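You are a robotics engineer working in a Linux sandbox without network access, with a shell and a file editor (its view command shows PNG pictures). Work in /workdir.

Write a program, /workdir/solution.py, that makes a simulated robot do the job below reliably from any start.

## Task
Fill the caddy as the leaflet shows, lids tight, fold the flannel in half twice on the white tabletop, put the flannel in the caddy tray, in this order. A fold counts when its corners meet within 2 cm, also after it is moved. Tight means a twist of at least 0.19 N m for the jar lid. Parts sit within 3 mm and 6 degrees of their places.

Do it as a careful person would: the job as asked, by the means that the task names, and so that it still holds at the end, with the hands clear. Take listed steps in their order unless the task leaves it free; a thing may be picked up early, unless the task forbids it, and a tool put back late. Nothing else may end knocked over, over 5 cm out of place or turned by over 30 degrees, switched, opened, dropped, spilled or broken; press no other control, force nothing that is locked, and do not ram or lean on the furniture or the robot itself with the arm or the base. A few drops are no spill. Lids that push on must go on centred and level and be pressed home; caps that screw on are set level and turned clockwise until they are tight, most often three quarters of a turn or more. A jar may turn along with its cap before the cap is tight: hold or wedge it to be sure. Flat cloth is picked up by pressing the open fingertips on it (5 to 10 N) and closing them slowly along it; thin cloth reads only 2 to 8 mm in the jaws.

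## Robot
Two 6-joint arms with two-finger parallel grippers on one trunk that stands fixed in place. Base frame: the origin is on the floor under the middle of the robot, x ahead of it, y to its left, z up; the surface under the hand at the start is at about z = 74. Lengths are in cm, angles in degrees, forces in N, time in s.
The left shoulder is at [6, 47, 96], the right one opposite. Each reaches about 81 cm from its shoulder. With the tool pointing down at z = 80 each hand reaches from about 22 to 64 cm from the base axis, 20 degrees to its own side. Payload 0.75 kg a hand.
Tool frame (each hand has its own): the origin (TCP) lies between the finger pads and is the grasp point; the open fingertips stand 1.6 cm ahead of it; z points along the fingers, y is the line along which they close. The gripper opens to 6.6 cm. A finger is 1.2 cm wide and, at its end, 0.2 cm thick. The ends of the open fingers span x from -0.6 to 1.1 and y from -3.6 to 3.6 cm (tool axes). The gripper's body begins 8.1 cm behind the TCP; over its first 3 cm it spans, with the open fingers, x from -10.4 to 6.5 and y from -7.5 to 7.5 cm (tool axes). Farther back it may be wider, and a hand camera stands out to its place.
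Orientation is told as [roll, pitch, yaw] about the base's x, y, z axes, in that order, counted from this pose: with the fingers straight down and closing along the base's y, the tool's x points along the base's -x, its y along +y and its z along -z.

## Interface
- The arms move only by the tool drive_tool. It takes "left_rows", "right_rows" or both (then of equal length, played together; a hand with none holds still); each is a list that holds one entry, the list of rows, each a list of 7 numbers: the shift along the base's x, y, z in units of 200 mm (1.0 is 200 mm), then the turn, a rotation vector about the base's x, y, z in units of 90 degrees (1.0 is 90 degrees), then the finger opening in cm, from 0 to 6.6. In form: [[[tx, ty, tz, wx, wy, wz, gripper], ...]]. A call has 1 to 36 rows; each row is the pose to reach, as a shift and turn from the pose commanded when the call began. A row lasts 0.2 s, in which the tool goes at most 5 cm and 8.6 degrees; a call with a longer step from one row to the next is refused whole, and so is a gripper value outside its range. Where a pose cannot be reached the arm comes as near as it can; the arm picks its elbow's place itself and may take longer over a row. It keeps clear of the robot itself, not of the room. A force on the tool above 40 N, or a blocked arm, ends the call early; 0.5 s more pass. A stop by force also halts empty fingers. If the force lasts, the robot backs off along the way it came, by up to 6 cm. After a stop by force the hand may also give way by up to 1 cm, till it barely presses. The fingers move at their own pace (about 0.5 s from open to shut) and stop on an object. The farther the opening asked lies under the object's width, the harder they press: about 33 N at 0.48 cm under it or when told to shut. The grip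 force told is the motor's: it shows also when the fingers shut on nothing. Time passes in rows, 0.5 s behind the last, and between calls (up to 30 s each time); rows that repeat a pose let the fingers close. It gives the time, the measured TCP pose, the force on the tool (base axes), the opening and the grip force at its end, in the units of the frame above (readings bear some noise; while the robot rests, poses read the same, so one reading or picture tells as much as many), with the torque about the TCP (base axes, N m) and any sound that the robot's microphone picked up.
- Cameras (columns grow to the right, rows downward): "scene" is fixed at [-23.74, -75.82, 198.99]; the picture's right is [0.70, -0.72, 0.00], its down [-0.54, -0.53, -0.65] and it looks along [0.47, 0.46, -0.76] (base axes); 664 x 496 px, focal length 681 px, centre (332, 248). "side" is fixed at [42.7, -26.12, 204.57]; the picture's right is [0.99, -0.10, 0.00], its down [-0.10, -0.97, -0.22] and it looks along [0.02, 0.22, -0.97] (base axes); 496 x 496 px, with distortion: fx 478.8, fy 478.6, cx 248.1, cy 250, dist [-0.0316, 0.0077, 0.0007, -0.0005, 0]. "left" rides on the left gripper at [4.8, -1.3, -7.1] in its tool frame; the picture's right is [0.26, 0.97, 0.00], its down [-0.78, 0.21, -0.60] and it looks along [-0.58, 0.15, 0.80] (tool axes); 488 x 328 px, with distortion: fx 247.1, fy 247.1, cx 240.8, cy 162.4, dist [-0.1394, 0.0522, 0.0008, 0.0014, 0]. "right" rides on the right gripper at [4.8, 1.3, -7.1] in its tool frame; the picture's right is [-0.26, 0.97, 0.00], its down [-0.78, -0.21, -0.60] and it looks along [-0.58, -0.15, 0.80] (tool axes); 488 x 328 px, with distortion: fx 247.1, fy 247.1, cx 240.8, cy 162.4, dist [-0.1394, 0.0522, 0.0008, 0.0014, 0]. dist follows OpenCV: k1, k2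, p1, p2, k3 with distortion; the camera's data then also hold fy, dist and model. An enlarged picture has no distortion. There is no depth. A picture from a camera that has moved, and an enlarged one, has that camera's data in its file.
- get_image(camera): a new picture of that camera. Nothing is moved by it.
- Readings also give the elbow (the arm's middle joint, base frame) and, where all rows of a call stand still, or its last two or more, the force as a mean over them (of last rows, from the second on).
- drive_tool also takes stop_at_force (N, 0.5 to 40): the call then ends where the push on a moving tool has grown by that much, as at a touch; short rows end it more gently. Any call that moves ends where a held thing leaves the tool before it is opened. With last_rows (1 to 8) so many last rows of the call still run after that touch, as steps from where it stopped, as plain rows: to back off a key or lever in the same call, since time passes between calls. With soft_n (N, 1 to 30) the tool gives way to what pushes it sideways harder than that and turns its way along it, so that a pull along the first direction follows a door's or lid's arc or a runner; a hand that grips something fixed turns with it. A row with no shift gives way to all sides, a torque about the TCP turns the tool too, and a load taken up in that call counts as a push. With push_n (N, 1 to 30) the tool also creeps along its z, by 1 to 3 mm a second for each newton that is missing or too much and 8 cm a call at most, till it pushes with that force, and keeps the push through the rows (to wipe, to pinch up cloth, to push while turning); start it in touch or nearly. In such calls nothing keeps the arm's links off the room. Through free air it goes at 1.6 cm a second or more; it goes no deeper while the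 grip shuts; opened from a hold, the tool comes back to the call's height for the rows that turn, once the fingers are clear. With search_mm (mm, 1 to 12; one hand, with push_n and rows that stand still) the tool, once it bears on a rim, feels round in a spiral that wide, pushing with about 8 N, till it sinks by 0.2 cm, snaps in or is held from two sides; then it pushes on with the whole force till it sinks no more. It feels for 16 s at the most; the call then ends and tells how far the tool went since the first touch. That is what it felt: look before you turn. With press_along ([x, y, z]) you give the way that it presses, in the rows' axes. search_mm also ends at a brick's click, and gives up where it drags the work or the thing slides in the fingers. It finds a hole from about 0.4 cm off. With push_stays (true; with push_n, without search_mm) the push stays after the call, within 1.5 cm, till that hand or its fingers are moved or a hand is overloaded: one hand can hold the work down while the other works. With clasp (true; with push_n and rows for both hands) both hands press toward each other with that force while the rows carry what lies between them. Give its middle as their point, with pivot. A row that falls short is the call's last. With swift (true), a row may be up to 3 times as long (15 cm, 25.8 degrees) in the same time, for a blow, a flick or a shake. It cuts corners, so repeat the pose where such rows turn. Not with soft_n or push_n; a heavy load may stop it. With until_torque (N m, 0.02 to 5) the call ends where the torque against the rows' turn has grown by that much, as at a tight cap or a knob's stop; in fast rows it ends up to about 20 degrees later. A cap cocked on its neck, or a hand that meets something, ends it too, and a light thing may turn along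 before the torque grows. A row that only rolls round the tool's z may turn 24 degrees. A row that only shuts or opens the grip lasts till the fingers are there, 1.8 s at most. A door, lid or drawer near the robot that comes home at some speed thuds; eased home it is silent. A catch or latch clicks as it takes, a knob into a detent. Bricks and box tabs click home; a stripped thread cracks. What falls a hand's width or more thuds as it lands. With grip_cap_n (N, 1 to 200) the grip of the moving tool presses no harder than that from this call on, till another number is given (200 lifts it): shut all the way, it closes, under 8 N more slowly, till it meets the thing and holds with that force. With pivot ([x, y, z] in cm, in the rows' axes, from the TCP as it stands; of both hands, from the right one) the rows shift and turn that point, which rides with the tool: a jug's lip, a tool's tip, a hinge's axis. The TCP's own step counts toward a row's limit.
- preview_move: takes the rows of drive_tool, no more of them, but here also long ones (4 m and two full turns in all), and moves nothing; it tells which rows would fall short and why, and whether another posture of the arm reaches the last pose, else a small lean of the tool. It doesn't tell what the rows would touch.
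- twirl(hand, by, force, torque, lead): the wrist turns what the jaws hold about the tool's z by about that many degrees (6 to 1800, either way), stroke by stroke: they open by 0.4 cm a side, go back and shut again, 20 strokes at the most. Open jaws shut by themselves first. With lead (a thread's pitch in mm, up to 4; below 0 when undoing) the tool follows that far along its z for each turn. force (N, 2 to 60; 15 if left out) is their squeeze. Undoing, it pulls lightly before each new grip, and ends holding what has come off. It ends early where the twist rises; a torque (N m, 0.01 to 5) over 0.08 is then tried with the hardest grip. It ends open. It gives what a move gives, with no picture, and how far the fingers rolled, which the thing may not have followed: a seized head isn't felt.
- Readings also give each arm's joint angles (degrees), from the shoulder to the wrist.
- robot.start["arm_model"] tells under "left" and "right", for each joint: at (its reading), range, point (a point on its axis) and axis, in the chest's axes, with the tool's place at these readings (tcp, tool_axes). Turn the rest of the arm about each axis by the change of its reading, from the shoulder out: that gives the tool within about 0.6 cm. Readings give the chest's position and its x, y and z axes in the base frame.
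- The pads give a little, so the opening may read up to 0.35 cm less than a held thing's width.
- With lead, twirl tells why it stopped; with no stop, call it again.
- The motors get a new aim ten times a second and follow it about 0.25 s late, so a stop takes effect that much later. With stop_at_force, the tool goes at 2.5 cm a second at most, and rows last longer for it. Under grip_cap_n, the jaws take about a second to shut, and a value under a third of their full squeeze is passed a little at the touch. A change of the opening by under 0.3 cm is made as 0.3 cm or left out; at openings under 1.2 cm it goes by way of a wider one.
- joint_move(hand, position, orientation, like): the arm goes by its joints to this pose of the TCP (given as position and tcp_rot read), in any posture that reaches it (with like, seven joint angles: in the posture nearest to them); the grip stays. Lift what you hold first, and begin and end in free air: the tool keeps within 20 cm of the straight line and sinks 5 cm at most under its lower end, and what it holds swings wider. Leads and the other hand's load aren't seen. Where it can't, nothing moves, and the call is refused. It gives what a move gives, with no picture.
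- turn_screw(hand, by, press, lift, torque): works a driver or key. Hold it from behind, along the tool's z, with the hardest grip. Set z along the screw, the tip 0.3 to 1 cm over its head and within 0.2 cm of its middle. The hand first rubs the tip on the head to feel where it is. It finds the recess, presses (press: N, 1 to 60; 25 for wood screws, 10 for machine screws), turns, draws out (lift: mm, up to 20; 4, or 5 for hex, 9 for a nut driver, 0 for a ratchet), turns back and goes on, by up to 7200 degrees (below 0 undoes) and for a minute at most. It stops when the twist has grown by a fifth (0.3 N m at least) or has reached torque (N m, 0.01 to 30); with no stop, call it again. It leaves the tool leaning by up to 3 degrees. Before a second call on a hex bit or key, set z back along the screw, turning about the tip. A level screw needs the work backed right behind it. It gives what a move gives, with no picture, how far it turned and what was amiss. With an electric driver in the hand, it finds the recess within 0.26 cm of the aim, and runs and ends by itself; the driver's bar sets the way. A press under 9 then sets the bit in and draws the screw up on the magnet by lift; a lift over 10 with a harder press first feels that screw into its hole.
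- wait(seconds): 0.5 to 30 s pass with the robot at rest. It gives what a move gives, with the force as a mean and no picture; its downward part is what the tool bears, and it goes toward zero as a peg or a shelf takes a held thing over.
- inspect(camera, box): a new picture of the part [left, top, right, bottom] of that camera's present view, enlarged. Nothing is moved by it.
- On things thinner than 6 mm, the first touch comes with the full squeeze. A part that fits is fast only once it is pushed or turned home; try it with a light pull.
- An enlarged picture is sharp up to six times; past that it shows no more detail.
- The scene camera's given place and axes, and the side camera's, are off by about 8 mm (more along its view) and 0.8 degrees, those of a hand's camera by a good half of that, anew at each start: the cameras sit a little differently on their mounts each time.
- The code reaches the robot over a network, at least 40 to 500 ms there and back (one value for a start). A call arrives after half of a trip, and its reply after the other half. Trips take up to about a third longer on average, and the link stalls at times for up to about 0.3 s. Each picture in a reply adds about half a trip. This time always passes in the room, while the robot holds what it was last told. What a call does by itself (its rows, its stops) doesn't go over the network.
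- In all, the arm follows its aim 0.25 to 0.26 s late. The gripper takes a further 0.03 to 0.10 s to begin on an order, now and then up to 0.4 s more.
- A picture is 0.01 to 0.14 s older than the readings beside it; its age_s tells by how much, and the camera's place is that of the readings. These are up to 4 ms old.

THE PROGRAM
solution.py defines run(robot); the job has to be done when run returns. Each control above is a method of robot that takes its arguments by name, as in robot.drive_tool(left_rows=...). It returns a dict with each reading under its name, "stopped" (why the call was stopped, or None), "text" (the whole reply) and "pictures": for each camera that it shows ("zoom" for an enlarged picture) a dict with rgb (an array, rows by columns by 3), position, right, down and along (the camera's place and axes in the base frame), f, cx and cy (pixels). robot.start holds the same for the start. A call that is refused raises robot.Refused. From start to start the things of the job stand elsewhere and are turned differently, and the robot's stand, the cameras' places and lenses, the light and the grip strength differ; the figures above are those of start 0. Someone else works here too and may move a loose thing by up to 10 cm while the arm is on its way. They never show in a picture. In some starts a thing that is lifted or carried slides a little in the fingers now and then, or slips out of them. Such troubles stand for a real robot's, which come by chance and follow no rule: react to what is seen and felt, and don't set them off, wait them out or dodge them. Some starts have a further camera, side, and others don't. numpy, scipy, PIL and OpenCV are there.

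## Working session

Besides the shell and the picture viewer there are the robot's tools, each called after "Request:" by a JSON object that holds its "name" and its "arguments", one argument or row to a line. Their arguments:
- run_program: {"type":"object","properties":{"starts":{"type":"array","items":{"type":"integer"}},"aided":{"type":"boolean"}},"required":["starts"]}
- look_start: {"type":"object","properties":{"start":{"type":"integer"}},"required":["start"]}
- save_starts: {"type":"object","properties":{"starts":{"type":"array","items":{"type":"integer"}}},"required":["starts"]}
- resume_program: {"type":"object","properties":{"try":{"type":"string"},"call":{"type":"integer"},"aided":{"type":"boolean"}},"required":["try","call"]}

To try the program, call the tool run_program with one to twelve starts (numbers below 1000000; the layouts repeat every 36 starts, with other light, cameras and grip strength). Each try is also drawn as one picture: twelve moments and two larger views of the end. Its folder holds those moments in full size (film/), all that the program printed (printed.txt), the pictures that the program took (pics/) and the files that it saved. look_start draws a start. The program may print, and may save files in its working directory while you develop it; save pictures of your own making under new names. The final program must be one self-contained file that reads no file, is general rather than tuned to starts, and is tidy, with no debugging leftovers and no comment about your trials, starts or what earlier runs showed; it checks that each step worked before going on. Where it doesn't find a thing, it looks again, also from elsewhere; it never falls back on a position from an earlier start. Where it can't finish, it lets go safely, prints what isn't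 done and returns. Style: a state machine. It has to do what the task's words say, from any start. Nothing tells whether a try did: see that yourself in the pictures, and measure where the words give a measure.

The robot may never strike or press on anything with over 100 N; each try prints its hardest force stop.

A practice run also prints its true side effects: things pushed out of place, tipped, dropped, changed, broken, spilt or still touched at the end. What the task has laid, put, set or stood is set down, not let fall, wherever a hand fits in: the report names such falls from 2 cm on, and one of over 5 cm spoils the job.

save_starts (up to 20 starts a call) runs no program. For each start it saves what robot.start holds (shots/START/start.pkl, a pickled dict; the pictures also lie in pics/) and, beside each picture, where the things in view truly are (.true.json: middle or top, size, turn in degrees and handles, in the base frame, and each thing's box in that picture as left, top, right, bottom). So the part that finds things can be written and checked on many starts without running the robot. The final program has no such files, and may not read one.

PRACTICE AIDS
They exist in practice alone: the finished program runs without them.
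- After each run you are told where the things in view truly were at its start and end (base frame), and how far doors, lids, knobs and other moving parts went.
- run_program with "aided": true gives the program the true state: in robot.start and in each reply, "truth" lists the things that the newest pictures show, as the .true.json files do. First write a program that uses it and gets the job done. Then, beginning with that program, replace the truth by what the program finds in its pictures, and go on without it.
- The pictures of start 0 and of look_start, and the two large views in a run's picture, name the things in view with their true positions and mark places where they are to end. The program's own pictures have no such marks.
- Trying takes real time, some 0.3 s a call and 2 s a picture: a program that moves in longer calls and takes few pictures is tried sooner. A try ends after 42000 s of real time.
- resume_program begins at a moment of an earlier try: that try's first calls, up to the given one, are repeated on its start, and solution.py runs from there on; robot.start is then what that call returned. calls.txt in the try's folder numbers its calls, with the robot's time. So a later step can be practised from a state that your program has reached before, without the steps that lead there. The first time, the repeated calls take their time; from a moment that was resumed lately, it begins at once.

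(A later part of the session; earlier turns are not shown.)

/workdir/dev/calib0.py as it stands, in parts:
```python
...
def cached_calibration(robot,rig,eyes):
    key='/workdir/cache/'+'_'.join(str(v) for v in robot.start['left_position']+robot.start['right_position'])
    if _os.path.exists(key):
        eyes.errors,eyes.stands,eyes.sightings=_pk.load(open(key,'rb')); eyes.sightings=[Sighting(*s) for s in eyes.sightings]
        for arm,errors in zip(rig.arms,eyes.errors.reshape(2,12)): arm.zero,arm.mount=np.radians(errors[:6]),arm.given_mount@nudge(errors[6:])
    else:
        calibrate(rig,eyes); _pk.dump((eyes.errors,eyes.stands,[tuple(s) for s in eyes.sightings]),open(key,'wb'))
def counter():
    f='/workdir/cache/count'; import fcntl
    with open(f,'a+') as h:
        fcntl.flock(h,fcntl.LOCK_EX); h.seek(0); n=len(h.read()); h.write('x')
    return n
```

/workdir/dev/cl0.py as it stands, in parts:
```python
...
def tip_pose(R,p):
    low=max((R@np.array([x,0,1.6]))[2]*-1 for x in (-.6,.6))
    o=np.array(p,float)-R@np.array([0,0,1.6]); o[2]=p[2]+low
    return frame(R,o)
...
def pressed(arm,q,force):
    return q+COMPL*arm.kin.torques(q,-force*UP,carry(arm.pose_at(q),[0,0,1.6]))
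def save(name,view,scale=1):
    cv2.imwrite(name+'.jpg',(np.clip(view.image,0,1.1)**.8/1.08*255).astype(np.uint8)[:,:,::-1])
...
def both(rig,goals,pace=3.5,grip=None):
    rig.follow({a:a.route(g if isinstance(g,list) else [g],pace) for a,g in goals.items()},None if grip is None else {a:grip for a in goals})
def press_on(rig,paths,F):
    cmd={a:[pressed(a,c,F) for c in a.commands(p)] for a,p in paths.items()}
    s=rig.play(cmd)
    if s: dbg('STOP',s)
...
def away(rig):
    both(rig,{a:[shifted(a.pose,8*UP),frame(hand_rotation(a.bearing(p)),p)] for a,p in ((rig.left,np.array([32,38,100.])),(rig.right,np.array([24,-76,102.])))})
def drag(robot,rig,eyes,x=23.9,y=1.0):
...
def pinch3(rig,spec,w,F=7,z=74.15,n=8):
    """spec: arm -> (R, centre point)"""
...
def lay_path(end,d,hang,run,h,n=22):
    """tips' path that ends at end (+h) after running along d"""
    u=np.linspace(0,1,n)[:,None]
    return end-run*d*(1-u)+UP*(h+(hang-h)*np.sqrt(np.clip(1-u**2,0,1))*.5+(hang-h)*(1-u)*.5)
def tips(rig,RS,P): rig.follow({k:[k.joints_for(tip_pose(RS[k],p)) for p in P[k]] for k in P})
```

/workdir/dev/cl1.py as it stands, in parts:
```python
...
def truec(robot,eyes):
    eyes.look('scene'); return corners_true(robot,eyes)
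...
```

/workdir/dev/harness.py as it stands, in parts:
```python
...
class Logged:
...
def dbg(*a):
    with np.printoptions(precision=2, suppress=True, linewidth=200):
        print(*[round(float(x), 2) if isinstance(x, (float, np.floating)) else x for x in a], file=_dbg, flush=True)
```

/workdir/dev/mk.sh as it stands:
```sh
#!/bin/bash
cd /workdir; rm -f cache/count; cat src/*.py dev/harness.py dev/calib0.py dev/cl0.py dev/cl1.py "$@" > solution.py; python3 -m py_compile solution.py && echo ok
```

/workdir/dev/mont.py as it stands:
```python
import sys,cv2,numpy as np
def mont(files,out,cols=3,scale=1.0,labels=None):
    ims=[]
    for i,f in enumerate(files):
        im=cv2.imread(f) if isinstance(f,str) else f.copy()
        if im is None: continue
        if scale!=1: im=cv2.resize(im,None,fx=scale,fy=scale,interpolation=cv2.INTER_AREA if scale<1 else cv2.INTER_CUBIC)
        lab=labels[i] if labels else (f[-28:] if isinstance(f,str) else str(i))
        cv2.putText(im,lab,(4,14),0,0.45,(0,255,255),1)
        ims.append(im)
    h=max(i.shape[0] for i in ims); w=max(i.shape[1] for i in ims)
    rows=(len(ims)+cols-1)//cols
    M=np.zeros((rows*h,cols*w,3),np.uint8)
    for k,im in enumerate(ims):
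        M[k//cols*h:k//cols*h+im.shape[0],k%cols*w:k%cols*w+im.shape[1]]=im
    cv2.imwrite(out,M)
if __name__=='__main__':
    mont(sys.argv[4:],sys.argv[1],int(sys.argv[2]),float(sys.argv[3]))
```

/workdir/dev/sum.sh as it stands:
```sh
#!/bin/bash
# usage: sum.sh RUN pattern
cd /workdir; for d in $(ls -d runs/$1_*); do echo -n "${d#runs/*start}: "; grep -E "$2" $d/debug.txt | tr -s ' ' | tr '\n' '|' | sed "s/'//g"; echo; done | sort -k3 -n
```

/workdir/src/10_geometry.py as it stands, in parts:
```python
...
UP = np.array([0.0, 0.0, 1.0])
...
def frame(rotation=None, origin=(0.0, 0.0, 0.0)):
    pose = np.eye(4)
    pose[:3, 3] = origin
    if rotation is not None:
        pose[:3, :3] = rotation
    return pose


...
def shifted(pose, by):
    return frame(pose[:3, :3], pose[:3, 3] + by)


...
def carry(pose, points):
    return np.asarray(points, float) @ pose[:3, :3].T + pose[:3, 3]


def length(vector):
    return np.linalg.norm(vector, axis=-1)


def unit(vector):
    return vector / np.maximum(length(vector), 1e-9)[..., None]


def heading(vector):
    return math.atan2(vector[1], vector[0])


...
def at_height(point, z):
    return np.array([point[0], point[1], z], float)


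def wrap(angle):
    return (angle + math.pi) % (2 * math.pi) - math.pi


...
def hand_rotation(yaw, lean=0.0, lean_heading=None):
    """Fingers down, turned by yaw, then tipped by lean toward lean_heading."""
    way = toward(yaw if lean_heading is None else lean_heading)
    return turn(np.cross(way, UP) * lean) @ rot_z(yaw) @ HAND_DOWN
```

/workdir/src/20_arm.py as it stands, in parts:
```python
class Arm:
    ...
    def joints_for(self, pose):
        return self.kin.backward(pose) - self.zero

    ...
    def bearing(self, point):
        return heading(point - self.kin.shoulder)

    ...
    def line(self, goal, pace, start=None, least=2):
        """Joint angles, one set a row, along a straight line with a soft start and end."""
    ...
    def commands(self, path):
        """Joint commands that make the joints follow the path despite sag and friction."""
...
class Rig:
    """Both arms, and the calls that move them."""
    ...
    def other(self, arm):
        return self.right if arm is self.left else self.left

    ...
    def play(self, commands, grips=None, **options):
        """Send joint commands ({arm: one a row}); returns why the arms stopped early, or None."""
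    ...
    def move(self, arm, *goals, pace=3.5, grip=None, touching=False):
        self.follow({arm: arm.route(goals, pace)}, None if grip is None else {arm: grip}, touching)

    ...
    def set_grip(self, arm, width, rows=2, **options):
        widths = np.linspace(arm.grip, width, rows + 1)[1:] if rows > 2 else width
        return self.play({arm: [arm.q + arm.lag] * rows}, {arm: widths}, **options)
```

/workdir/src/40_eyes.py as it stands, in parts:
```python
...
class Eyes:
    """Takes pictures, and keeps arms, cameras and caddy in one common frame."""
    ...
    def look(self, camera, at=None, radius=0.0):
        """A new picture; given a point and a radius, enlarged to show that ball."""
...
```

View /workdir/view/a.png

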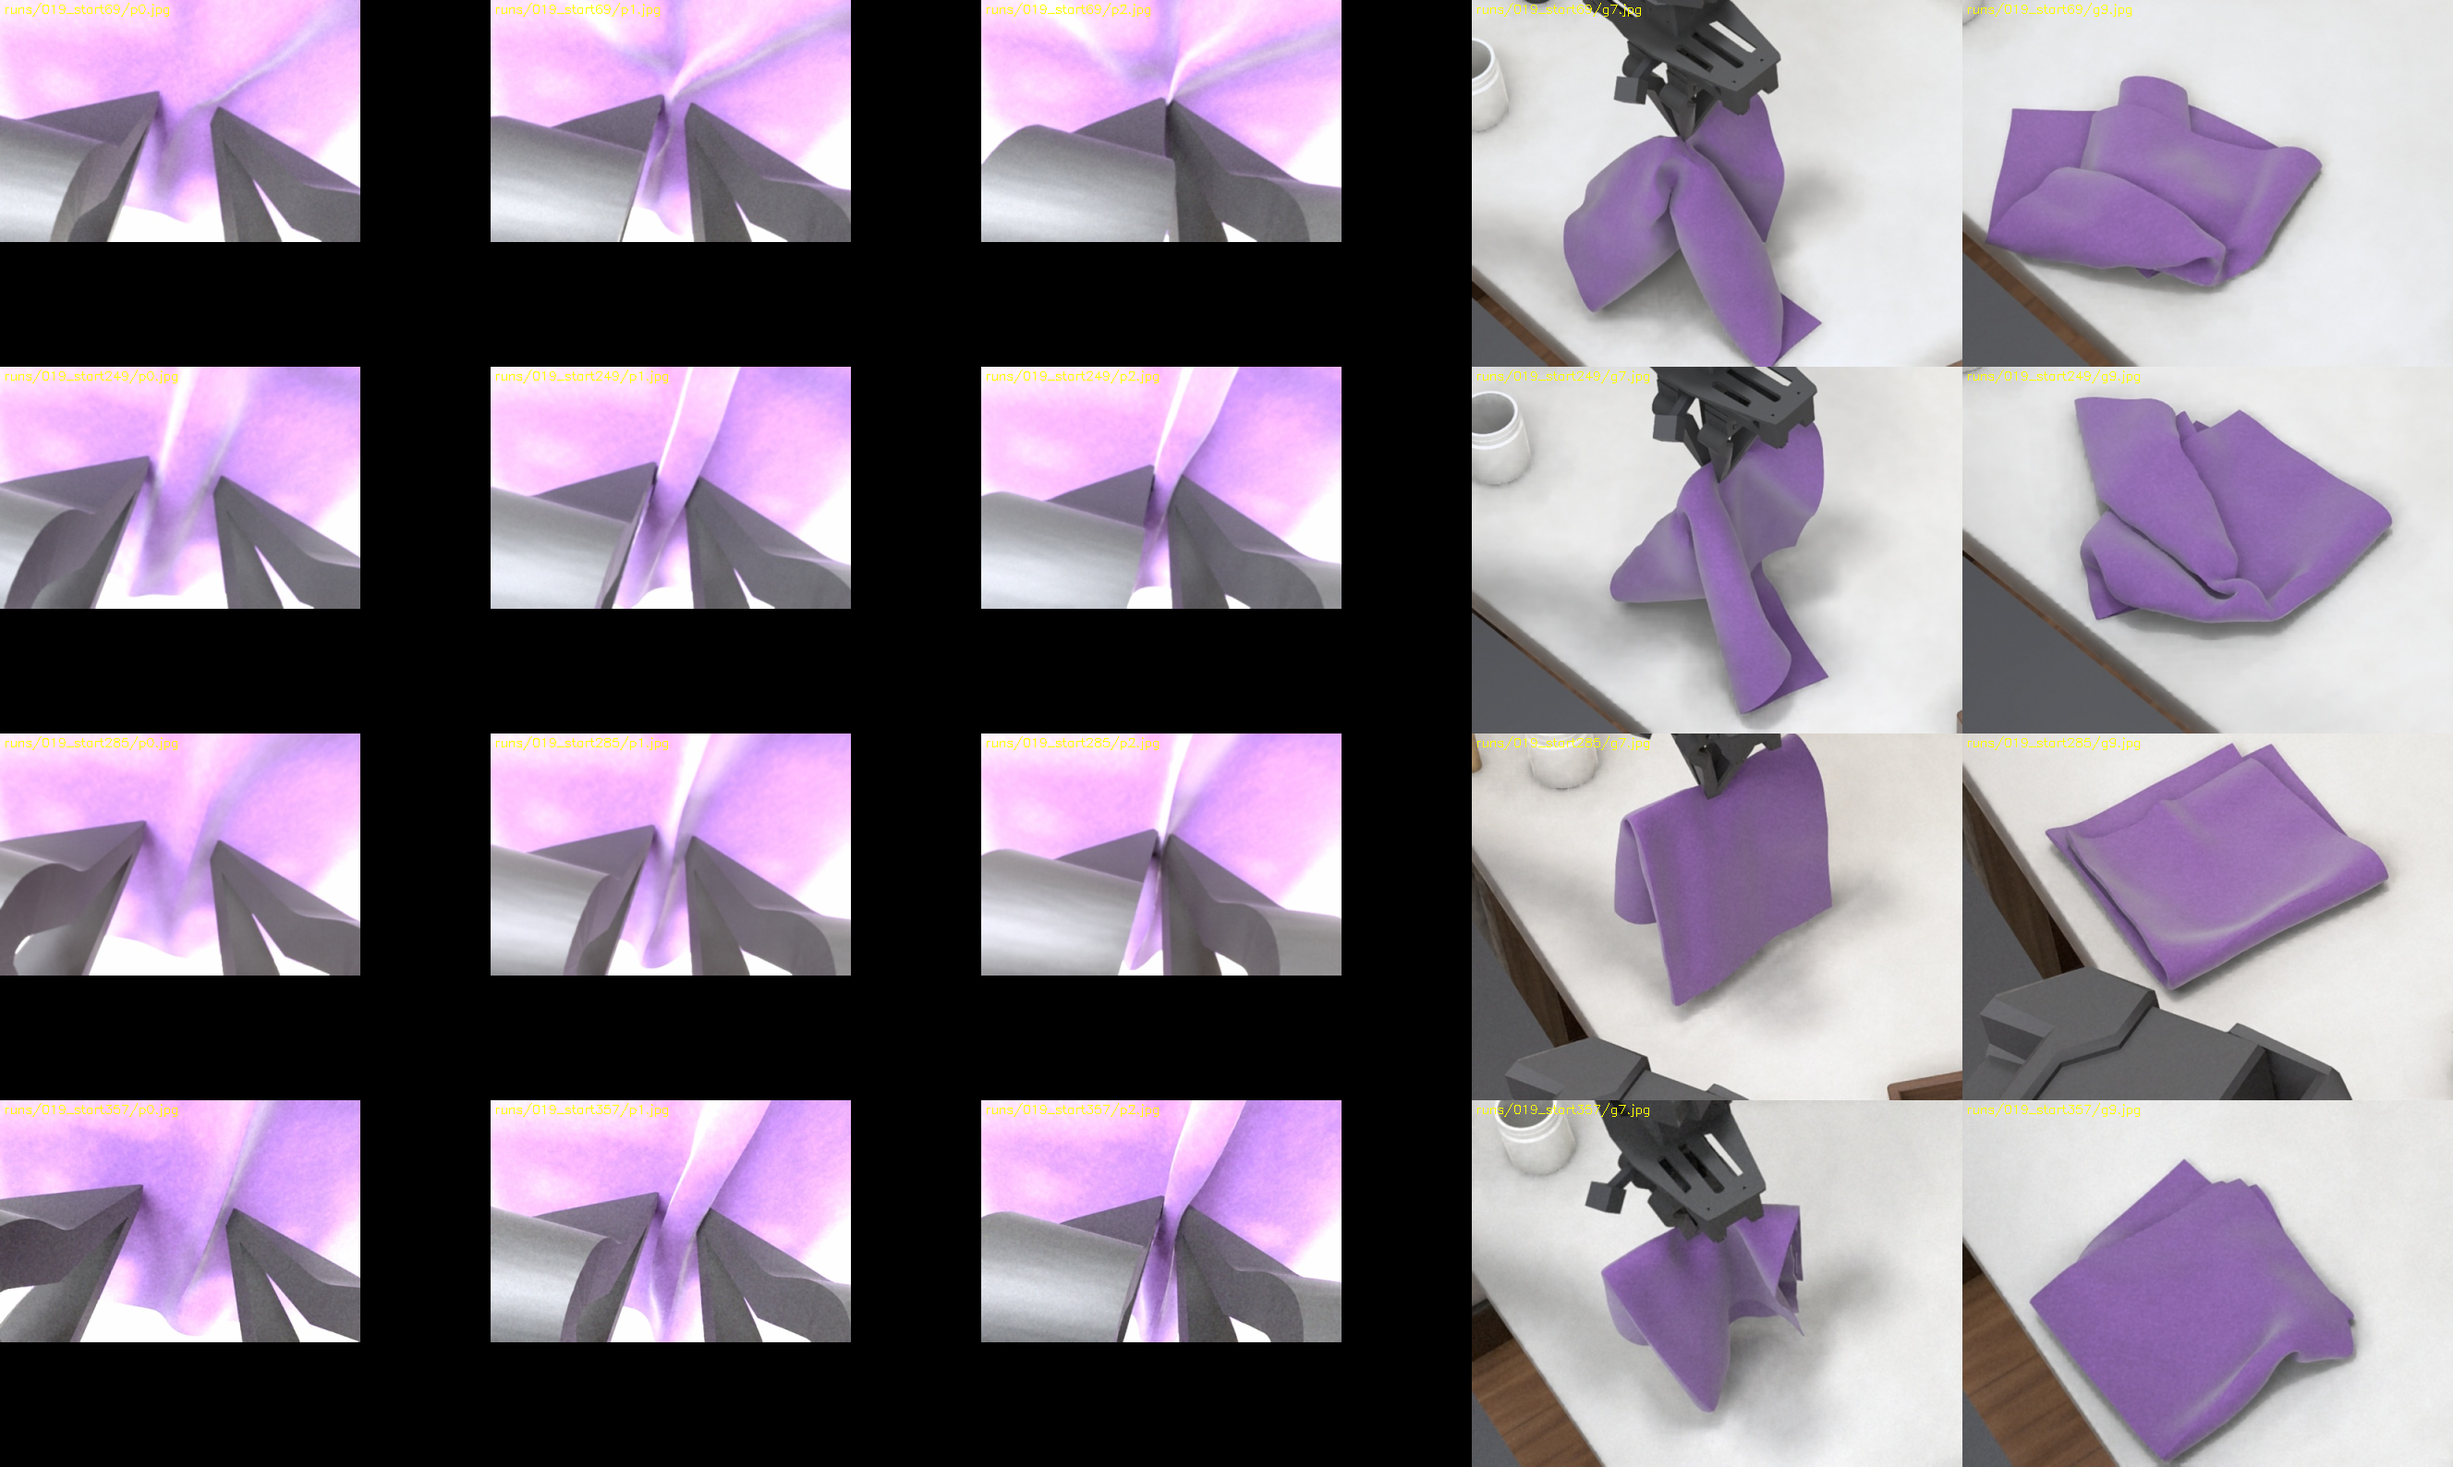

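```bash
cd /workdir
python3 dev/mont.py view/a.png 2 1.3 runs/019_start321/pics/*scene*.png start0/pics/000_scene.png start0/pics/000_side.png; ls runs/019_start321/pics/
```

```text
000_left.json
000_left.png
000_right.json
000_right.png
000_scene.json
000_scene.png
000_side.json
000_side.png
002_scene.json
002_scene.png
005_zoom.json
005_zoom.png
```

View /workdir/view/a.png

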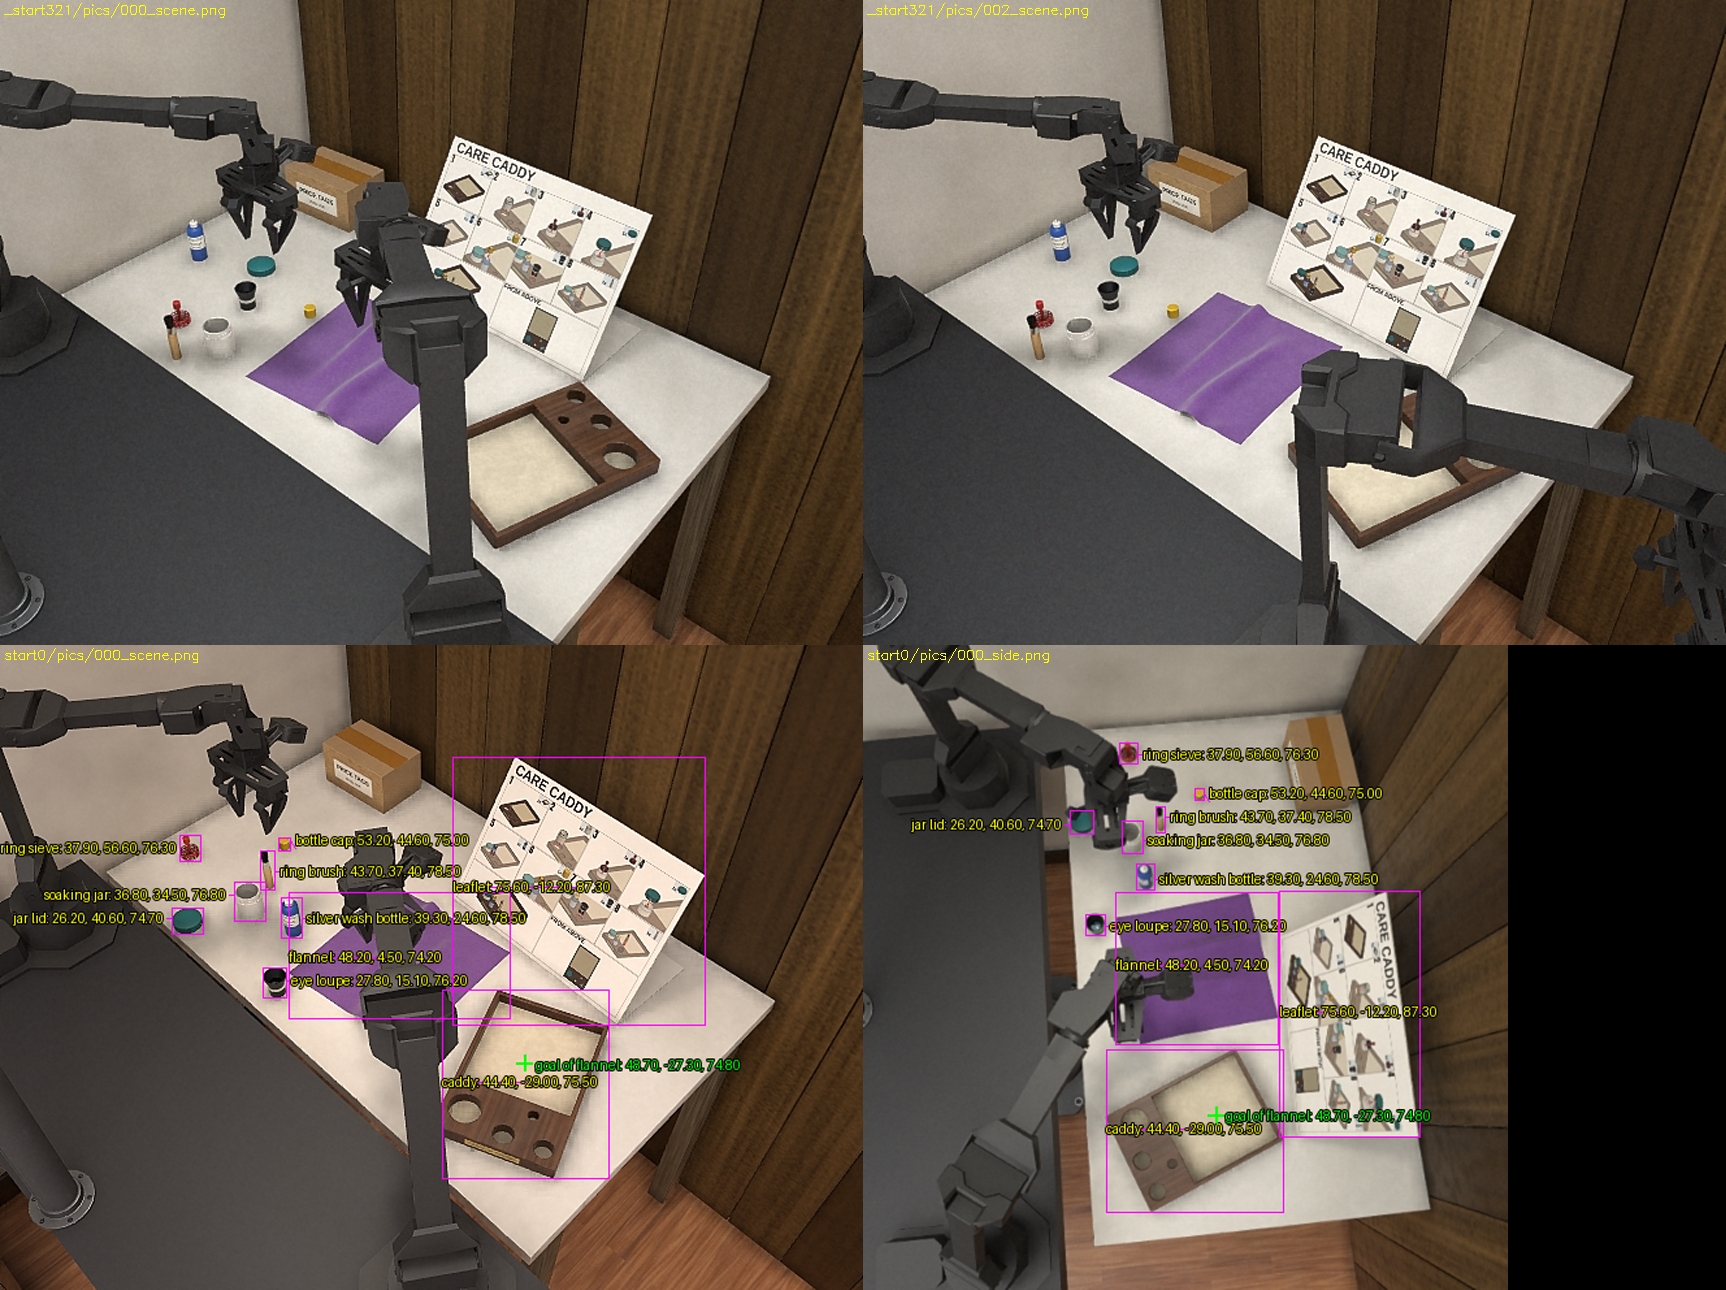

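```bash
cd /workdir
cat >> dev/cl1.py <<'E'
def fold1b(robot,rig,eyes,xend=43,yend=2):
    L,Rr=rig.left,rig.right
    C=drag(robot,rig,eyes,27); lean=math.radians(14)
    along=unit(at_height(C[3]+C[0]-C[2]-C[1],0)); sd=3.3
    RS={L:hand_rotation(heading(-along),lean),Rr:hand_rotation(heading(along),lean)}
    e={L:(C[3]+C[0])/2-sd*along,Rr:(C[2]+C[1])/2+sd*along}; half=length(e[L]-e[Rr])/2
    both(rig,{k:[shifted(k.pose,6*UP),tip_pose(RS[k],e[k]+8*UP)] for k in e})
    a=pinch3(rig,{k:(RS[k],e[k]) for k in e},4.2)
    both(rig,{k:tip_pose(RS[k],a[k]+16*UP) for k in e},1.5)
    RS={L:hand_rotation(-math.pi/2,lean),Rr:hand_rotation(math.pi/2,lean)}
    P={k:lay_path(np.array([xend,yend+s*half,74.15]),X,14,15,.7) for k,s in ((L,1),(Rr,-1))}
    both(rig,{k:tip_pose(RS[k],P[k][0]+UP) for k in e},1.5); tips(rig,RS,P)
    rig.play({k:[k.q+k.lag]*4 for k in a},{k:[1,2,3,4] for k in a})
    both(rig,{k:shifted(k.pose,4*UP+X) for k in a},1.5); away(rig)
    C=truec(robot,eyes); dbg('GAP1',(C[3]-C[0])[:2],(C[2]-C[1])[:2]); return C
def finger_pose(R,p,out,w):
    """pose with the tip of the finger on side 'out' at p"""
    s=np.sign(R[:,1]@out); return frame(R,p-R@np.array([0,s*(w/2+.1),1.6]))
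def edge_grab(rig,eyes,arm,e,out,w,d,F,tilt=0,shut=0,name=None):
    yaw=wrap(heading(out)-math.pi/2); yaw=yaw if abs(yaw)<math.pi/2 else wrap(yaw+math.pi)
    R=hand_rotation(yaw,math.radians(tilt),heading(-out)); e=at_height(e,74.05)
    def P(x,h=0): return finger_pose(R,e+(x-d)*out+h*UP,out,x)
    rig.move(arm,P(w,7),P(w,2.4),grip=w); rig.move(arm,P(w,1),pace=1)
    press_on(rig,{arm:arm.line(P(w),1.0)},F); log=[]
    for k,(a,b) in enumerate(((w,w/2),(w/2,shut))):
        ws=np.linspace(a,b,math.ceil((a-b)/.5)+1)[1:]
        cs=[pressed(arm,c,F) for c in arm.commands([arm.joints_for(P(x)) for x in ws])]
        s=rig.play({arm:cs+cs[-1:]*2*k},{arm:ws})
        if s: log.append('stop'); rig.play({arm:cs[-1:]*4},{arm:b})
        log.append('%.2f'%arm.width)
        if name: save(name+str(k),eyes.look(arm.side,carry(arm.pose,[0,0,1]),5))
    return log
def scoop(rig,eyes,arm,e,out,lean=42,deep=2.5,F=4,name=None):
    yaw=wrap(heading(out)-math.pi/2); yaw=yaw if abs(yaw)<math.pi/2 else wrap(yaw+math.pi)
    B=rig.other(arm); hold=at_height(e-9*out,74.2); RB=hand_rotation(B.bearing(hold),math.radians(20))
    rig.move(B,tip_pose(RB,hold+8*UP),tip_pose(RB,hold+1.5*UP),grip=1.5); press_on(rig,{B:B.line(tip_pose(RB,hold),1.0)},6)
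    R=hand_rotation(yaw,math.radians(lean),heading(-out)); e=at_height(e,74.0); w=3.5
    def P(s,h=0,x=w): return finger_pose(R,e+s*out+h*UP,out,x)
    rig.move(arm,P(2,7),P(2,2),grip=w); rig.move(arm,P(2,.7),pace=1); press_on(rig,{arm:arm.line(P(2),1.0)},F)
    press_on(rig,{arm:arm.line(P(-deep),.5)},F)
    if name: save(name+'0',eyes.look(arm.side,carry(arm.pose,[0,0,1]),5))
    ws=np.linspace(w,0,8)[1:]; cs=[pressed(arm,c,F/2) for c in arm.commands([arm.joints_for(P(-deep,0,x)) for x in ws])]
    s=rig.play({arm:cs+cs[-1:]*2},{arm:ws})
    if s: rig.play({arm:cs[-1:]*4},{arm:0})
    if name: save(name+'1',eyes.look(arm.side,carry(arm.pose,[0,0,1]),5))
    rig.move(B,shifted(B.pose,5*UP),shifted(B.pose,12*UP+20*out*-1))
    return ['%.2f'%arm.width]
E
cat > dev/exp13.py <<'E'
VAR=[dict(w=4.4,d=3.7,F=7),dict(w=5.6,d=4.9,F=7),dict(w=3.4,d=2.7,F=7),dict(w=4.4,d=3.7,F=9,tilt=4),dict(w=2.3,d=1.5,F=7),dict(w=5.6,d=4.9,F=9,tilt=3)]
def run(robot):
    robot=Logged(robot); n=counter()
    rig=Rig(robot); eyes=Eyes(rig); cached_calibration(robot,rig,eyes); dbg('VAR',n)
    L,Rr=rig.left,rig.right; mid=np.array([36,0,76.])
    C=fold1b(robot,rig,eyes)
    for t,(arm,idx,sg) in enumerate(((Rr,[1,2],-1),(L,[0,3],1),(Rr,[1,2],-1))):
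        C=truec(robot,eyes); out=sg*unit(at_height(C[0]+C[3]-C[1]-C[2],0)); fw=np.cross(out,UP)*sg
        c=C[idx]; e=c.mean(0)+4*fw; e=e+out*(max(c@out)-e@out); nm='t%d_'%t
        if t==1 and n%2: V=dict(lean=(42,30,50)[n//2%3]); log=scoop(rig,eyes,arm,e,out,name=nm,**V)
        else: V=VAR[(n+t)%6]; log=edge_grab(rig,eyes,arm,e,out,name=nm,**V)
        p0=arm.pose; rig.move(arm,shifted(p0,7*UP-2*out),pace=1.5); D=truec(robot,eyes); dbg('TRY',t,V,*log,'->',arm.width,D[idx,2]-74)
        save(nm+'2',eyes.look(arm.side,carry(arm.pose,[0,0,2]),7))
        rig.move(arm,shifted(p0,1.5*UP+3*out),pace=1.5); rig.set_grip(arm,4,3); rig.move(arm,shifted(arm.pose,3*out+2*UP),shifted(arm.pose,3*out+8*UP)); away(rig)
E
dev/mk.sh dev/exp13.py
```

```text
ok
```

Request:
{"name": "run_program", "arguments": {
  "starts": [33,69,105,141,177,213],
  "aided": true
}}

```text
start 33: the program ran to its end; ended at 143 s after 71 calls; force stops 2, the hardest at 49 N; side effects: none; picture: runs/020_start33/film.png
truly, at the start (base frame, cm): caddy middle [46.9, -31.0, 75.5], turned 70.0 degrees; soaking jar middle [32.6, 28.0, 76.8], turned -9.0 degrees; ring sieve middle [32.9, 40.0, 76.3], turned 20.0 degrees; silver wash bottle middle [48.6, 54.4, 78.5], turned 135.0 degrees; eye loupe middle [44.2, 34.2, 76.2], turned -122.0 degrees; ring brush middle [26.3, 32.2, 78.5], turned -59.0 degrees; jar lid middle [54.0, 41.6, 74.7], turned 42.0 degrees; bottle cap middle [50.0, 23.3, 75.0], turned -127.0 degrees; flannel middle [47.0, 6.3, 74.2], its own corners [[30.8, 19.1, 74.1], [33.7, -9.3, 74.3], [63.2, -6.6, 74.1], [60.5, 21.9, 74.1]], 97% lying open; white tabletop top [56.2, 7.5, 74.0], turned -90.0 degrees; caddy tray top [42.6, -29.5, 74.8], turned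 70.0 degrees
truly, at the end (base frame, cm): caddy middle [47.0, -31.1, 75.5], turned 70.0 degrees; soaking jar middle [34.6, 23.0, 76.8], turned -13.0 degrees; ring sieve middle [32.9, 40.0, 76.3], turned 20.0 degrees; silver wash bottle middle [48.6, 54.4, 78.5], turned 135.0 degrees; eye loupe middle [44.2, 34.2, 76.2], turned -122.0 degrees; ring brush middle [26.3, 32.2, 78.5], turned -59.0 degrees; jar lid middle [54.0, 41.6, 74.7], turned 42.0 degrees; bottle cap middle [50.0, 23.3, 75.0], turned -127.0 degrees; flannel middle [37.8, -2.5, 74.3], its own corners [[28.6, 10.7, 74.1], [33.9, -17.4, 74.1], [32.2, -17.0, 74.4], [30.0, 12.3, 74.2]], 51% lying open; white tabletop top [56.2, 7.5, 74.0], turned -90.0 degrees; caddy tray top [42.6, -29.5, 74.8], turned 70.0 degrees

start 69: the program ran to its end; ended at 118 s after 64 calls; force stops 0; side effects: none; picture: runs/020_start69/film.png
truly, at the start (base frame, cm): caddy middle [46.9, -31.1, 75.5], turned 70.0 degrees; soaking jar middle [32.6, 27.9, 76.8], turned -9.0 degrees; ring sieve middle [32.9, 40.0, 76.3], turned 20.0 degrees; silver wash bottle middle [48.6, 54.3, 78.5], turned 135.0 degrees; eye loupe middle [44.2, 34.2, 76.2], turned -122.0 degrees; ring brush middle [26.3, 32.2, 78.5], turned -59.0 degrees; jar lid middle [54.0, 41.6, 74.7], turned 42.0 degrees; bottle cap middle [50.0, 23.3, 75.0], turned -127.0 degrees; flannel middle [47.0, 6.3, 74.2], its own corners [[30.8, 19.1, 74.1], [33.6, -9.3, 74.3], [63.2, -6.6, 74.1], [60.5, 21.9, 74.1]], 97% lying open; white tabletop top [56.2, 7.5, 74.0], turned -90.0 degrees; caddy tray top [42.6, -29.5, 74.8], turned 70.0 degrees
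truly, at the end (base frame, cm): caddy middle [46.9, -31.1, 75.5], turned 70.0 degrees; soaking jar middle [32.6, 27.9, 76.8], turned -9.0 degrees; ring sieve middle [32.9, 40.0, 76.3], turned 20.0 degrees; silver wash bottle middle [48.6, 54.3, 78.5], turned 135.0 degrees; eye loupe middle [44.2, 34.2, 76.2], turned -122.0 degrees; ring brush middle [26.3, 32.2, 78.5], turned -59.0 degrees; jar lid middle [54.0, 41.6, 74.7], turned 42.0 degrees; bottle cap middle [50.0, 23.3, 75.0], turned -127.0 degrees; flannel middle [36.5, 3.1, 74.2], its own corners [[29.7, 17.8, 74.4], [29.3, -11.7, 74.2], [28.9, -11.0, 74.1], [30.4, 18.3, 74.1]], 51% lying open; white tabletop top [56.2, 7.5, 74.0], turned -90.0 degrees; caddy tray top [42.6, -29.5, 74.8], turned 70.0 degrees

start 105: the program ran to its end; ended at 119 s after 64 calls; force stops 0; side effects: none; picture: runs/020_start105/film.png
truly, at the start (base frame, cm): caddy middle [46.9, -31.1, 75.5], turned 70.0 degrees; soaking jar middle [32.6, 27.9, 76.8], turned -9.0 degrees; ring sieve middle [32.9, 40.0, 76.3], turned 20.0 degrees; silver wash bottle middle [48.6, 54.3, 78.5], turned 135.0 degrees; eye loupe middle [44.2, 34.2, 76.2], turned -122.0 degrees; ring brush middle [26.3, 32.2, 78.5], turned -59.0 degrees; jar lid middle [54.0, 41.6, 74.7], turned 42.0 degrees; bottle cap middle [50.0, 23.3, 75.0], turned -127.0 degrees; flannel middle [47.0, 6.3, 74.2], its own corners [[30.8, 19.1, 74.1], [33.6, -9.3, 74.3], [63.2, -6.6, 74.1], [60.5, 21.9, 74.1]], 97% lying open; white tabletop top [56.2, 7.5, 74.0], turned -90.0 degrees; caddy tray top [42.6, -29.5, 74.8], turned 70.0 degrees
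truly, at the end (base frame, cm): caddy middle [51.2, -35.8, 75.5], turned 69.0 degrees; soaking jar middle [32.6, 27.9, 76.8], turned -9.0 degrees; ring sieve middle [32.9, 40.0, 76.3], turned 20.0 degrees; silver wash bottle middle [48.6, 54.3, 78.5], turned 135.0 degrees; eye loupe middle [44.2, 34.2, 76.2], turned -122.0 degrees; ring brush middle [26.3, 32.2, 78.5], turned -59.0 degrees; jar lid middle [54.0, 41.6, 74.7], turned 42.0 degrees; bottle cap middle [50.0, 23.3, 75.0], turned -127.0 degrees; flannel middle [35.7, 1.6, 74.2], its own corners [[27.8, 15.9, 74.2], [30.0, -12.9, 76.0], [29.1, -12.8, 74.1], [29.5, 16.6, 74.4]], 50% lying open; white tabletop top [56.2, 7.5, 74.0], turned -90.0 degrees; caddy tray top [46.9, -34.2, 74.8], turned 69.0 degrees

start 141: the program ran to its end; ended at 155 s after 69 calls; force stops 1, the hardest at 51 N; side effects: none; picture: runs/020_start141/film.png
truly, at the start (base frame, cm): caddy middle [46.9, -31.1, 75.5], turned 70.0 degrees; soaking jar middle [32.6, 27.9, 76.8], turned -9.0 degrees; ring sieve middle [32.9, 40.0, 76.3], turned 20.0 degrees; silver wash bottle middle [48.6, 54.3, 78.5], turned 135.0 degrees; eye loupe middle [44.2, 34.2, 76.2], turned -122.0 degrees; ring brush middle [26.3, 32.2, 78.5], turned -59.0 degrees; jar lid middle [54.0, 41.6, 74.7], turned 42.0 degrees; bottle cap middle [50.0, 23.3, 75.0], turned -127.0 degrees; flannel middle [47.0, 6.3, 74.2], its own corners [[30.8, 19.1, 74.1], [33.6, -9.3, 74.3], [63.2, -6.6, 74.1], [60.5, 21.9, 74.1]], 97% lying open; white tabletop top [56.2, 7.5, 74.0], turned -90.0 degrees; caddy tray top [42.6, -29.5, 74.8], turned 70.0 degrees
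truly, at the end (base frame, cm): caddy middle [46.9, -31.1, 75.5], turned 70.0 degrees; soaking jar middle [31.8, 29.7, 76.8], turned -16.0 degrees; ring sieve middle [32.9, 40.0, 76.3], turned 20.0 degrees; silver wash bottle middle [48.6, 54.3, 78.5], turned 135.0 degrees; eye loupe middle [44.2, 34.2, 76.2], turned -122.0 degrees; ring brush middle [26.3, 32.2, 78.5], turned -59.0 degrees; jar lid middle [54.0, 41.6, 74.7], turned 42.0 degrees; bottle cap middle [50.0, 23.3, 75.0], turned -127.0 degrees; flannel middle [37.5, -1.1, 74.3], its own corners [[29.7, 13.5, 74.2], [31.1, -16.0, 74.8], [32.4, -15.6, 74.1], [30.3, 13.3, 74.1]], 50% lying open; white tabletop top [56.2, 7.5, 74.0], turned -90.0 degrees; caddy tray top [42.6, -29.5, 74.8], turned 70.0 degrees

start 177: the program ran to its end; ended at 131 s after 64 calls; force stops 0; side effects: none; picture: runs/020_start177/film.png
truly, at the start (base frame, cm): caddy middle [46.9, -31.1, 75.5], turned 70.0 degrees; soaking jar middle [32.6, 27.9, 76.8], turned -9.0 degrees; ring sieve middle [32.9, 40.0, 76.3], turned 20.0 degrees; silver wash bottle middle [48.6, 54.3, 78.5], turned 135.0 degrees; eye loupe middle [44.2, 34.2, 76.2], turned -122.0 degrees; ring brush middle [26.3, 32.2, 78.5], turned -59.0 degrees; jar lid middle [54.0, 41.6, 74.7], turned 42.0 degrees; bottle cap middle [50.0, 23.3, 75.0], turned -127.0 degrees; flannel middle [47.0, 6.3, 74.2], its own corners [[30.8, 19.1, 74.1], [33.6, -9.3, 74.3], [63.2, -6.6, 74.1], [60.5, 21.9, 74.1]], 97% lying open; white tabletop top [56.2, 7.5, 74.0], turned -90.0 degrees; caddy tray top [42.6, -29.5, 74.8], turned 70.0 degrees
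truly, at the end (base frame, cm): caddy middle [38.4, -34.9, 75.5], turned 69.0 degrees; soaking jar middle [32.6, 27.9, 76.8], turned -9.0 degrees; ring sieve middle [32.9, 40.0, 76.3], turned 20.0 degrees; silver wash bottle middle [48.6, 54.3, 78.5], turned 135.0 degrees; eye loupe middle [44.2, 34.2, 76.2], turned -122.0 degrees; ring brush middle [26.3, 32.2, 78.5], turned -59.0 degrees; jar lid middle [54.0, 41.6, 74.7], turned 42.0 degrees; bottle cap middle [50.0, 23.3, 75.0], turned -127.0 degrees; flannel middle [39.3, 0.7, 74.3], its own corners [[32.3, 15.2, 74.3], [33.9, -14.3, 74.6], [33.3, -14.5, 74.1], [31.8, 15.1, 74.1]], 49% lying open; white tabletop top [56.2, 7.5, 74.0], turned -90.0 degrees; caddy tray top [34.1, -33.3, 74.8], turned 69.0 degrees

start 213: the program crashed; ended at 93 s after 39 calls; force stops 1, the hardest at 50 N; side effects: soak jar is still touched; flannel is still touched; picture: runs/020_start213/film.png
truly, at the start (base frame, cm): caddy middle [46.9, -31.0, 75.5], turned 70.0 degrees; soaking jar middle [32.6, 28.0, 76.8], turned -9.0 degrees; ring sieve middle [32.9, 40.0, 76.3], turned 20.0 degrees; silver wash bottle middle [48.6, 54.4, 78.5], turned 135.0 degrees; eye loupe middle [44.2, 34.2, 76.2], turned -122.0 degrees; ring brush middle [26.3, 32.2, 78.5], turned -59.0 degrees; jar lid middle [54.0, 41.6, 74.7], turned 42.0 degrees; bottle cap middle [50.0, 23.3, 75.0], turned -127.0 degrees; flannel middle [47.0, 6.3, 74.2], its own corners [[30.8, 19.1, 74.1], [33.7, -9.3, 74.3], [63.2, -6.6, 74.1], [60.5, 21.9, 74.1]], 97% lying open; white tabletop top [56.2, 7.5, 74.0], turned -90.0 degrees; caddy tray top [42.6, -29.5, 74.8], turned 70.0 degrees
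truly, at the end (base frame, cm): caddy middle [46.9, -31.0, 75.5], turned 70.0 degrees; soaking jar middle [32.6, 27.8, 76.9], turned -8.0 degrees; ring sieve middle [32.9, 40.0, 76.3], turned 20.0 degrees; silver wash bottle middle [48.6, 54.4, 78.5], turned 135.0 degrees; eye loupe middle [44.2, 34.2, 76.2], turned -122.0 degrees; ring brush middle [26.3, 32.2, 78.5], turned -59.0 degrees; jar lid middle [54.0, 41.6, 74.7], turned 42.0 degrees; bottle cap middle [50.0, 23.3, 75.0], turned -127.0 degrees; flannel middle [36.5, 0.4, 74.3], its own corners [[28.4, 14.5, 74.2], [30.4, -14.6, 74.8], [31.2, -14.7, 74.1], [29.1, 14.8, 74.1]], 49% lying open; white tabletop top [56.2, 7.5, 74.0], turned -90.0 degrees; caddy tray top [42.6, -29.5, 74.8], turned 70.0 degrees; leaflet middle [77.1, -4.9, 87.3], turned -91.0 degrees
Traceback (most recent call last):
  File "solution.py", line 997, in run
    if t==1 and n%2: V=dict(lean=(42,30,50)[n//2%3]); log=scoop(rig,eyes,arm,e,out,name=nm,**V)
                                                          ~~~~~^^^^^^^^^^^^^^^^^^^^^^^^^^^^^^^^
  File "solution.py", line 979, in scoop
    rig.move(arm,P(2,7),P(2,2),grip=w); rig.move(arm,P(2,.7),pace=1); press_on(rig,{arm:arm.line(P(2),1.0)},F)
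    ~~~~~~~~^^^^^^^^^^^^^^^^^^^^^^^^^^
  File "solution.py", line 344, in move
    self.follow({arm: arm.route(goals, pace)}, None if grip is None else {arm: grip}, touching)
    ~~~~~~~~~~~^^^^^^^^^^^^^^^^^^^^^^^^^^^^^^^^^^^^^^^^^^^^^^^^^^^^^^^^^^^^^^^^^^^^^^^^^^^^^^^^
  File "solution.py", line 338, in follow
    raise Trouble(stop)
<run_path>.Trouble: stopped in row 19 (left hand): the force on the tool passed its limit at 50 N (the readings are from after the stop); the commanded pose is now the measured one
```

```bash
cd /workdir && dev/sum.sh 020 'VAR|GAP|TRY|STOP'
```

```text
177: VAR 0|GAP1 [0.5 0.1] [ 0.3 -0. ]|TRY 0 {w: 4.4, d: 3.7, F: 7} 2.27 0.40 -> 0.38 [8.5 7. ]|TRY 1 {w: 5.6, d: 4.9, F: 7} 2.73 0.17 -> 0.17 [1. 0.1]|TRY 2 {w: 3.4, d: 2.7, F: 7} 1.55 0.21 -> 0.19 [0.6 0.1]|
33: VAR 1|GAP1 [0.7 0.1] [ 0.9 -0.11]|TRY 0 {w: 5.6, d: 4.9, F: 7} 2.62 0.78 -> 0.78 [7.3 0.1]|STOP stopped in row 2 (left hand): the force on the tool passed its limit at 49 N (the readings are from after the stop); the commanded pose is now the measured one|TRY 1 {lean: 42} 0.00 -> 0.0 [0.2 0.1]|TRY 2 {w: 4.4, d: 3.7, F: 9, tilt: 4} stop 2.13 0.29 -> 0.29 [8.1 7.8]|
105: VAR 2|GAP1 [0.5 0.1] [ 0.7 -0.01]|TRY 0 {w: 3.4, d: 2.7, F: 7} 1.54 0.20 -> 0.2 [10.7 0.1]|TRY 1 {w: 4.4, d: 3.7, F: 9, tilt: 4} 2.16 0.28 -> 0.28 [8.5 8.4]|TRY 2 {w: 2.3, d: 1.5, F: 7} 1.43 0.00 -> 0.0 [2. 0.1]|
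141: VAR 3|GAP1 [0.9 0.19] [ 0.4 -0. ]|TRY 0 {w: 4.4, d: 3.7, F: 9, tilt: 4} 2.07 0.33 -> 0.33 [7.9 7.2]|STOP stopped in row 10 (left hand): the force on the tool passed its limit at 51 N (the readings are from after the stop); the commanded pose is now the measured one|TRY 1 {lean: 30} 0.29 -> 0.24 [9.7 7.9]|TRY 2 {w: 5.6, d: 4.9, F: 9, tilt: 3} 2.55 0.33 -> 0.33 [8.9 7.2]|
69: VAR 4|GAP1 [0.6 0.2] [ 0.4 -0. ]|TRY 0 {w: 2.3, d: 1.5, F: 7} 1.08 0.00 -> 0.0 [0.5 0.1]|TRY 1 {w: 5.6, d: 4.9, F: 9, tilt: 3} 2.77 0.89 -> 0.44 [8.8 7.2]|TRY 2 {w: 4.4, d: 3.7, F: 7} 2.20 0.89 -> 0.89 [8.4 0.1]|
213: VAR 5|GAP1 [ 0.5 -0. ] [ 0.7 -0.01]|TRY 0 {w: 5.6, d: 4.9, F: 9, tilt: 3} 2.81 0.38 -> 0.36 [10.2 7.2]|
```

```bash
cd /workdir
python3 dev/mont.py view/a.png 6 0.66 $(for s in 33/t2 105/t1 141/t0 141/t2 69/t1 213/t0 141/t1 177/t0; do for k in 0 1 2; do echo runs/020_start${s}_$k.jpg; done; done)
```

```text
(no output)
```

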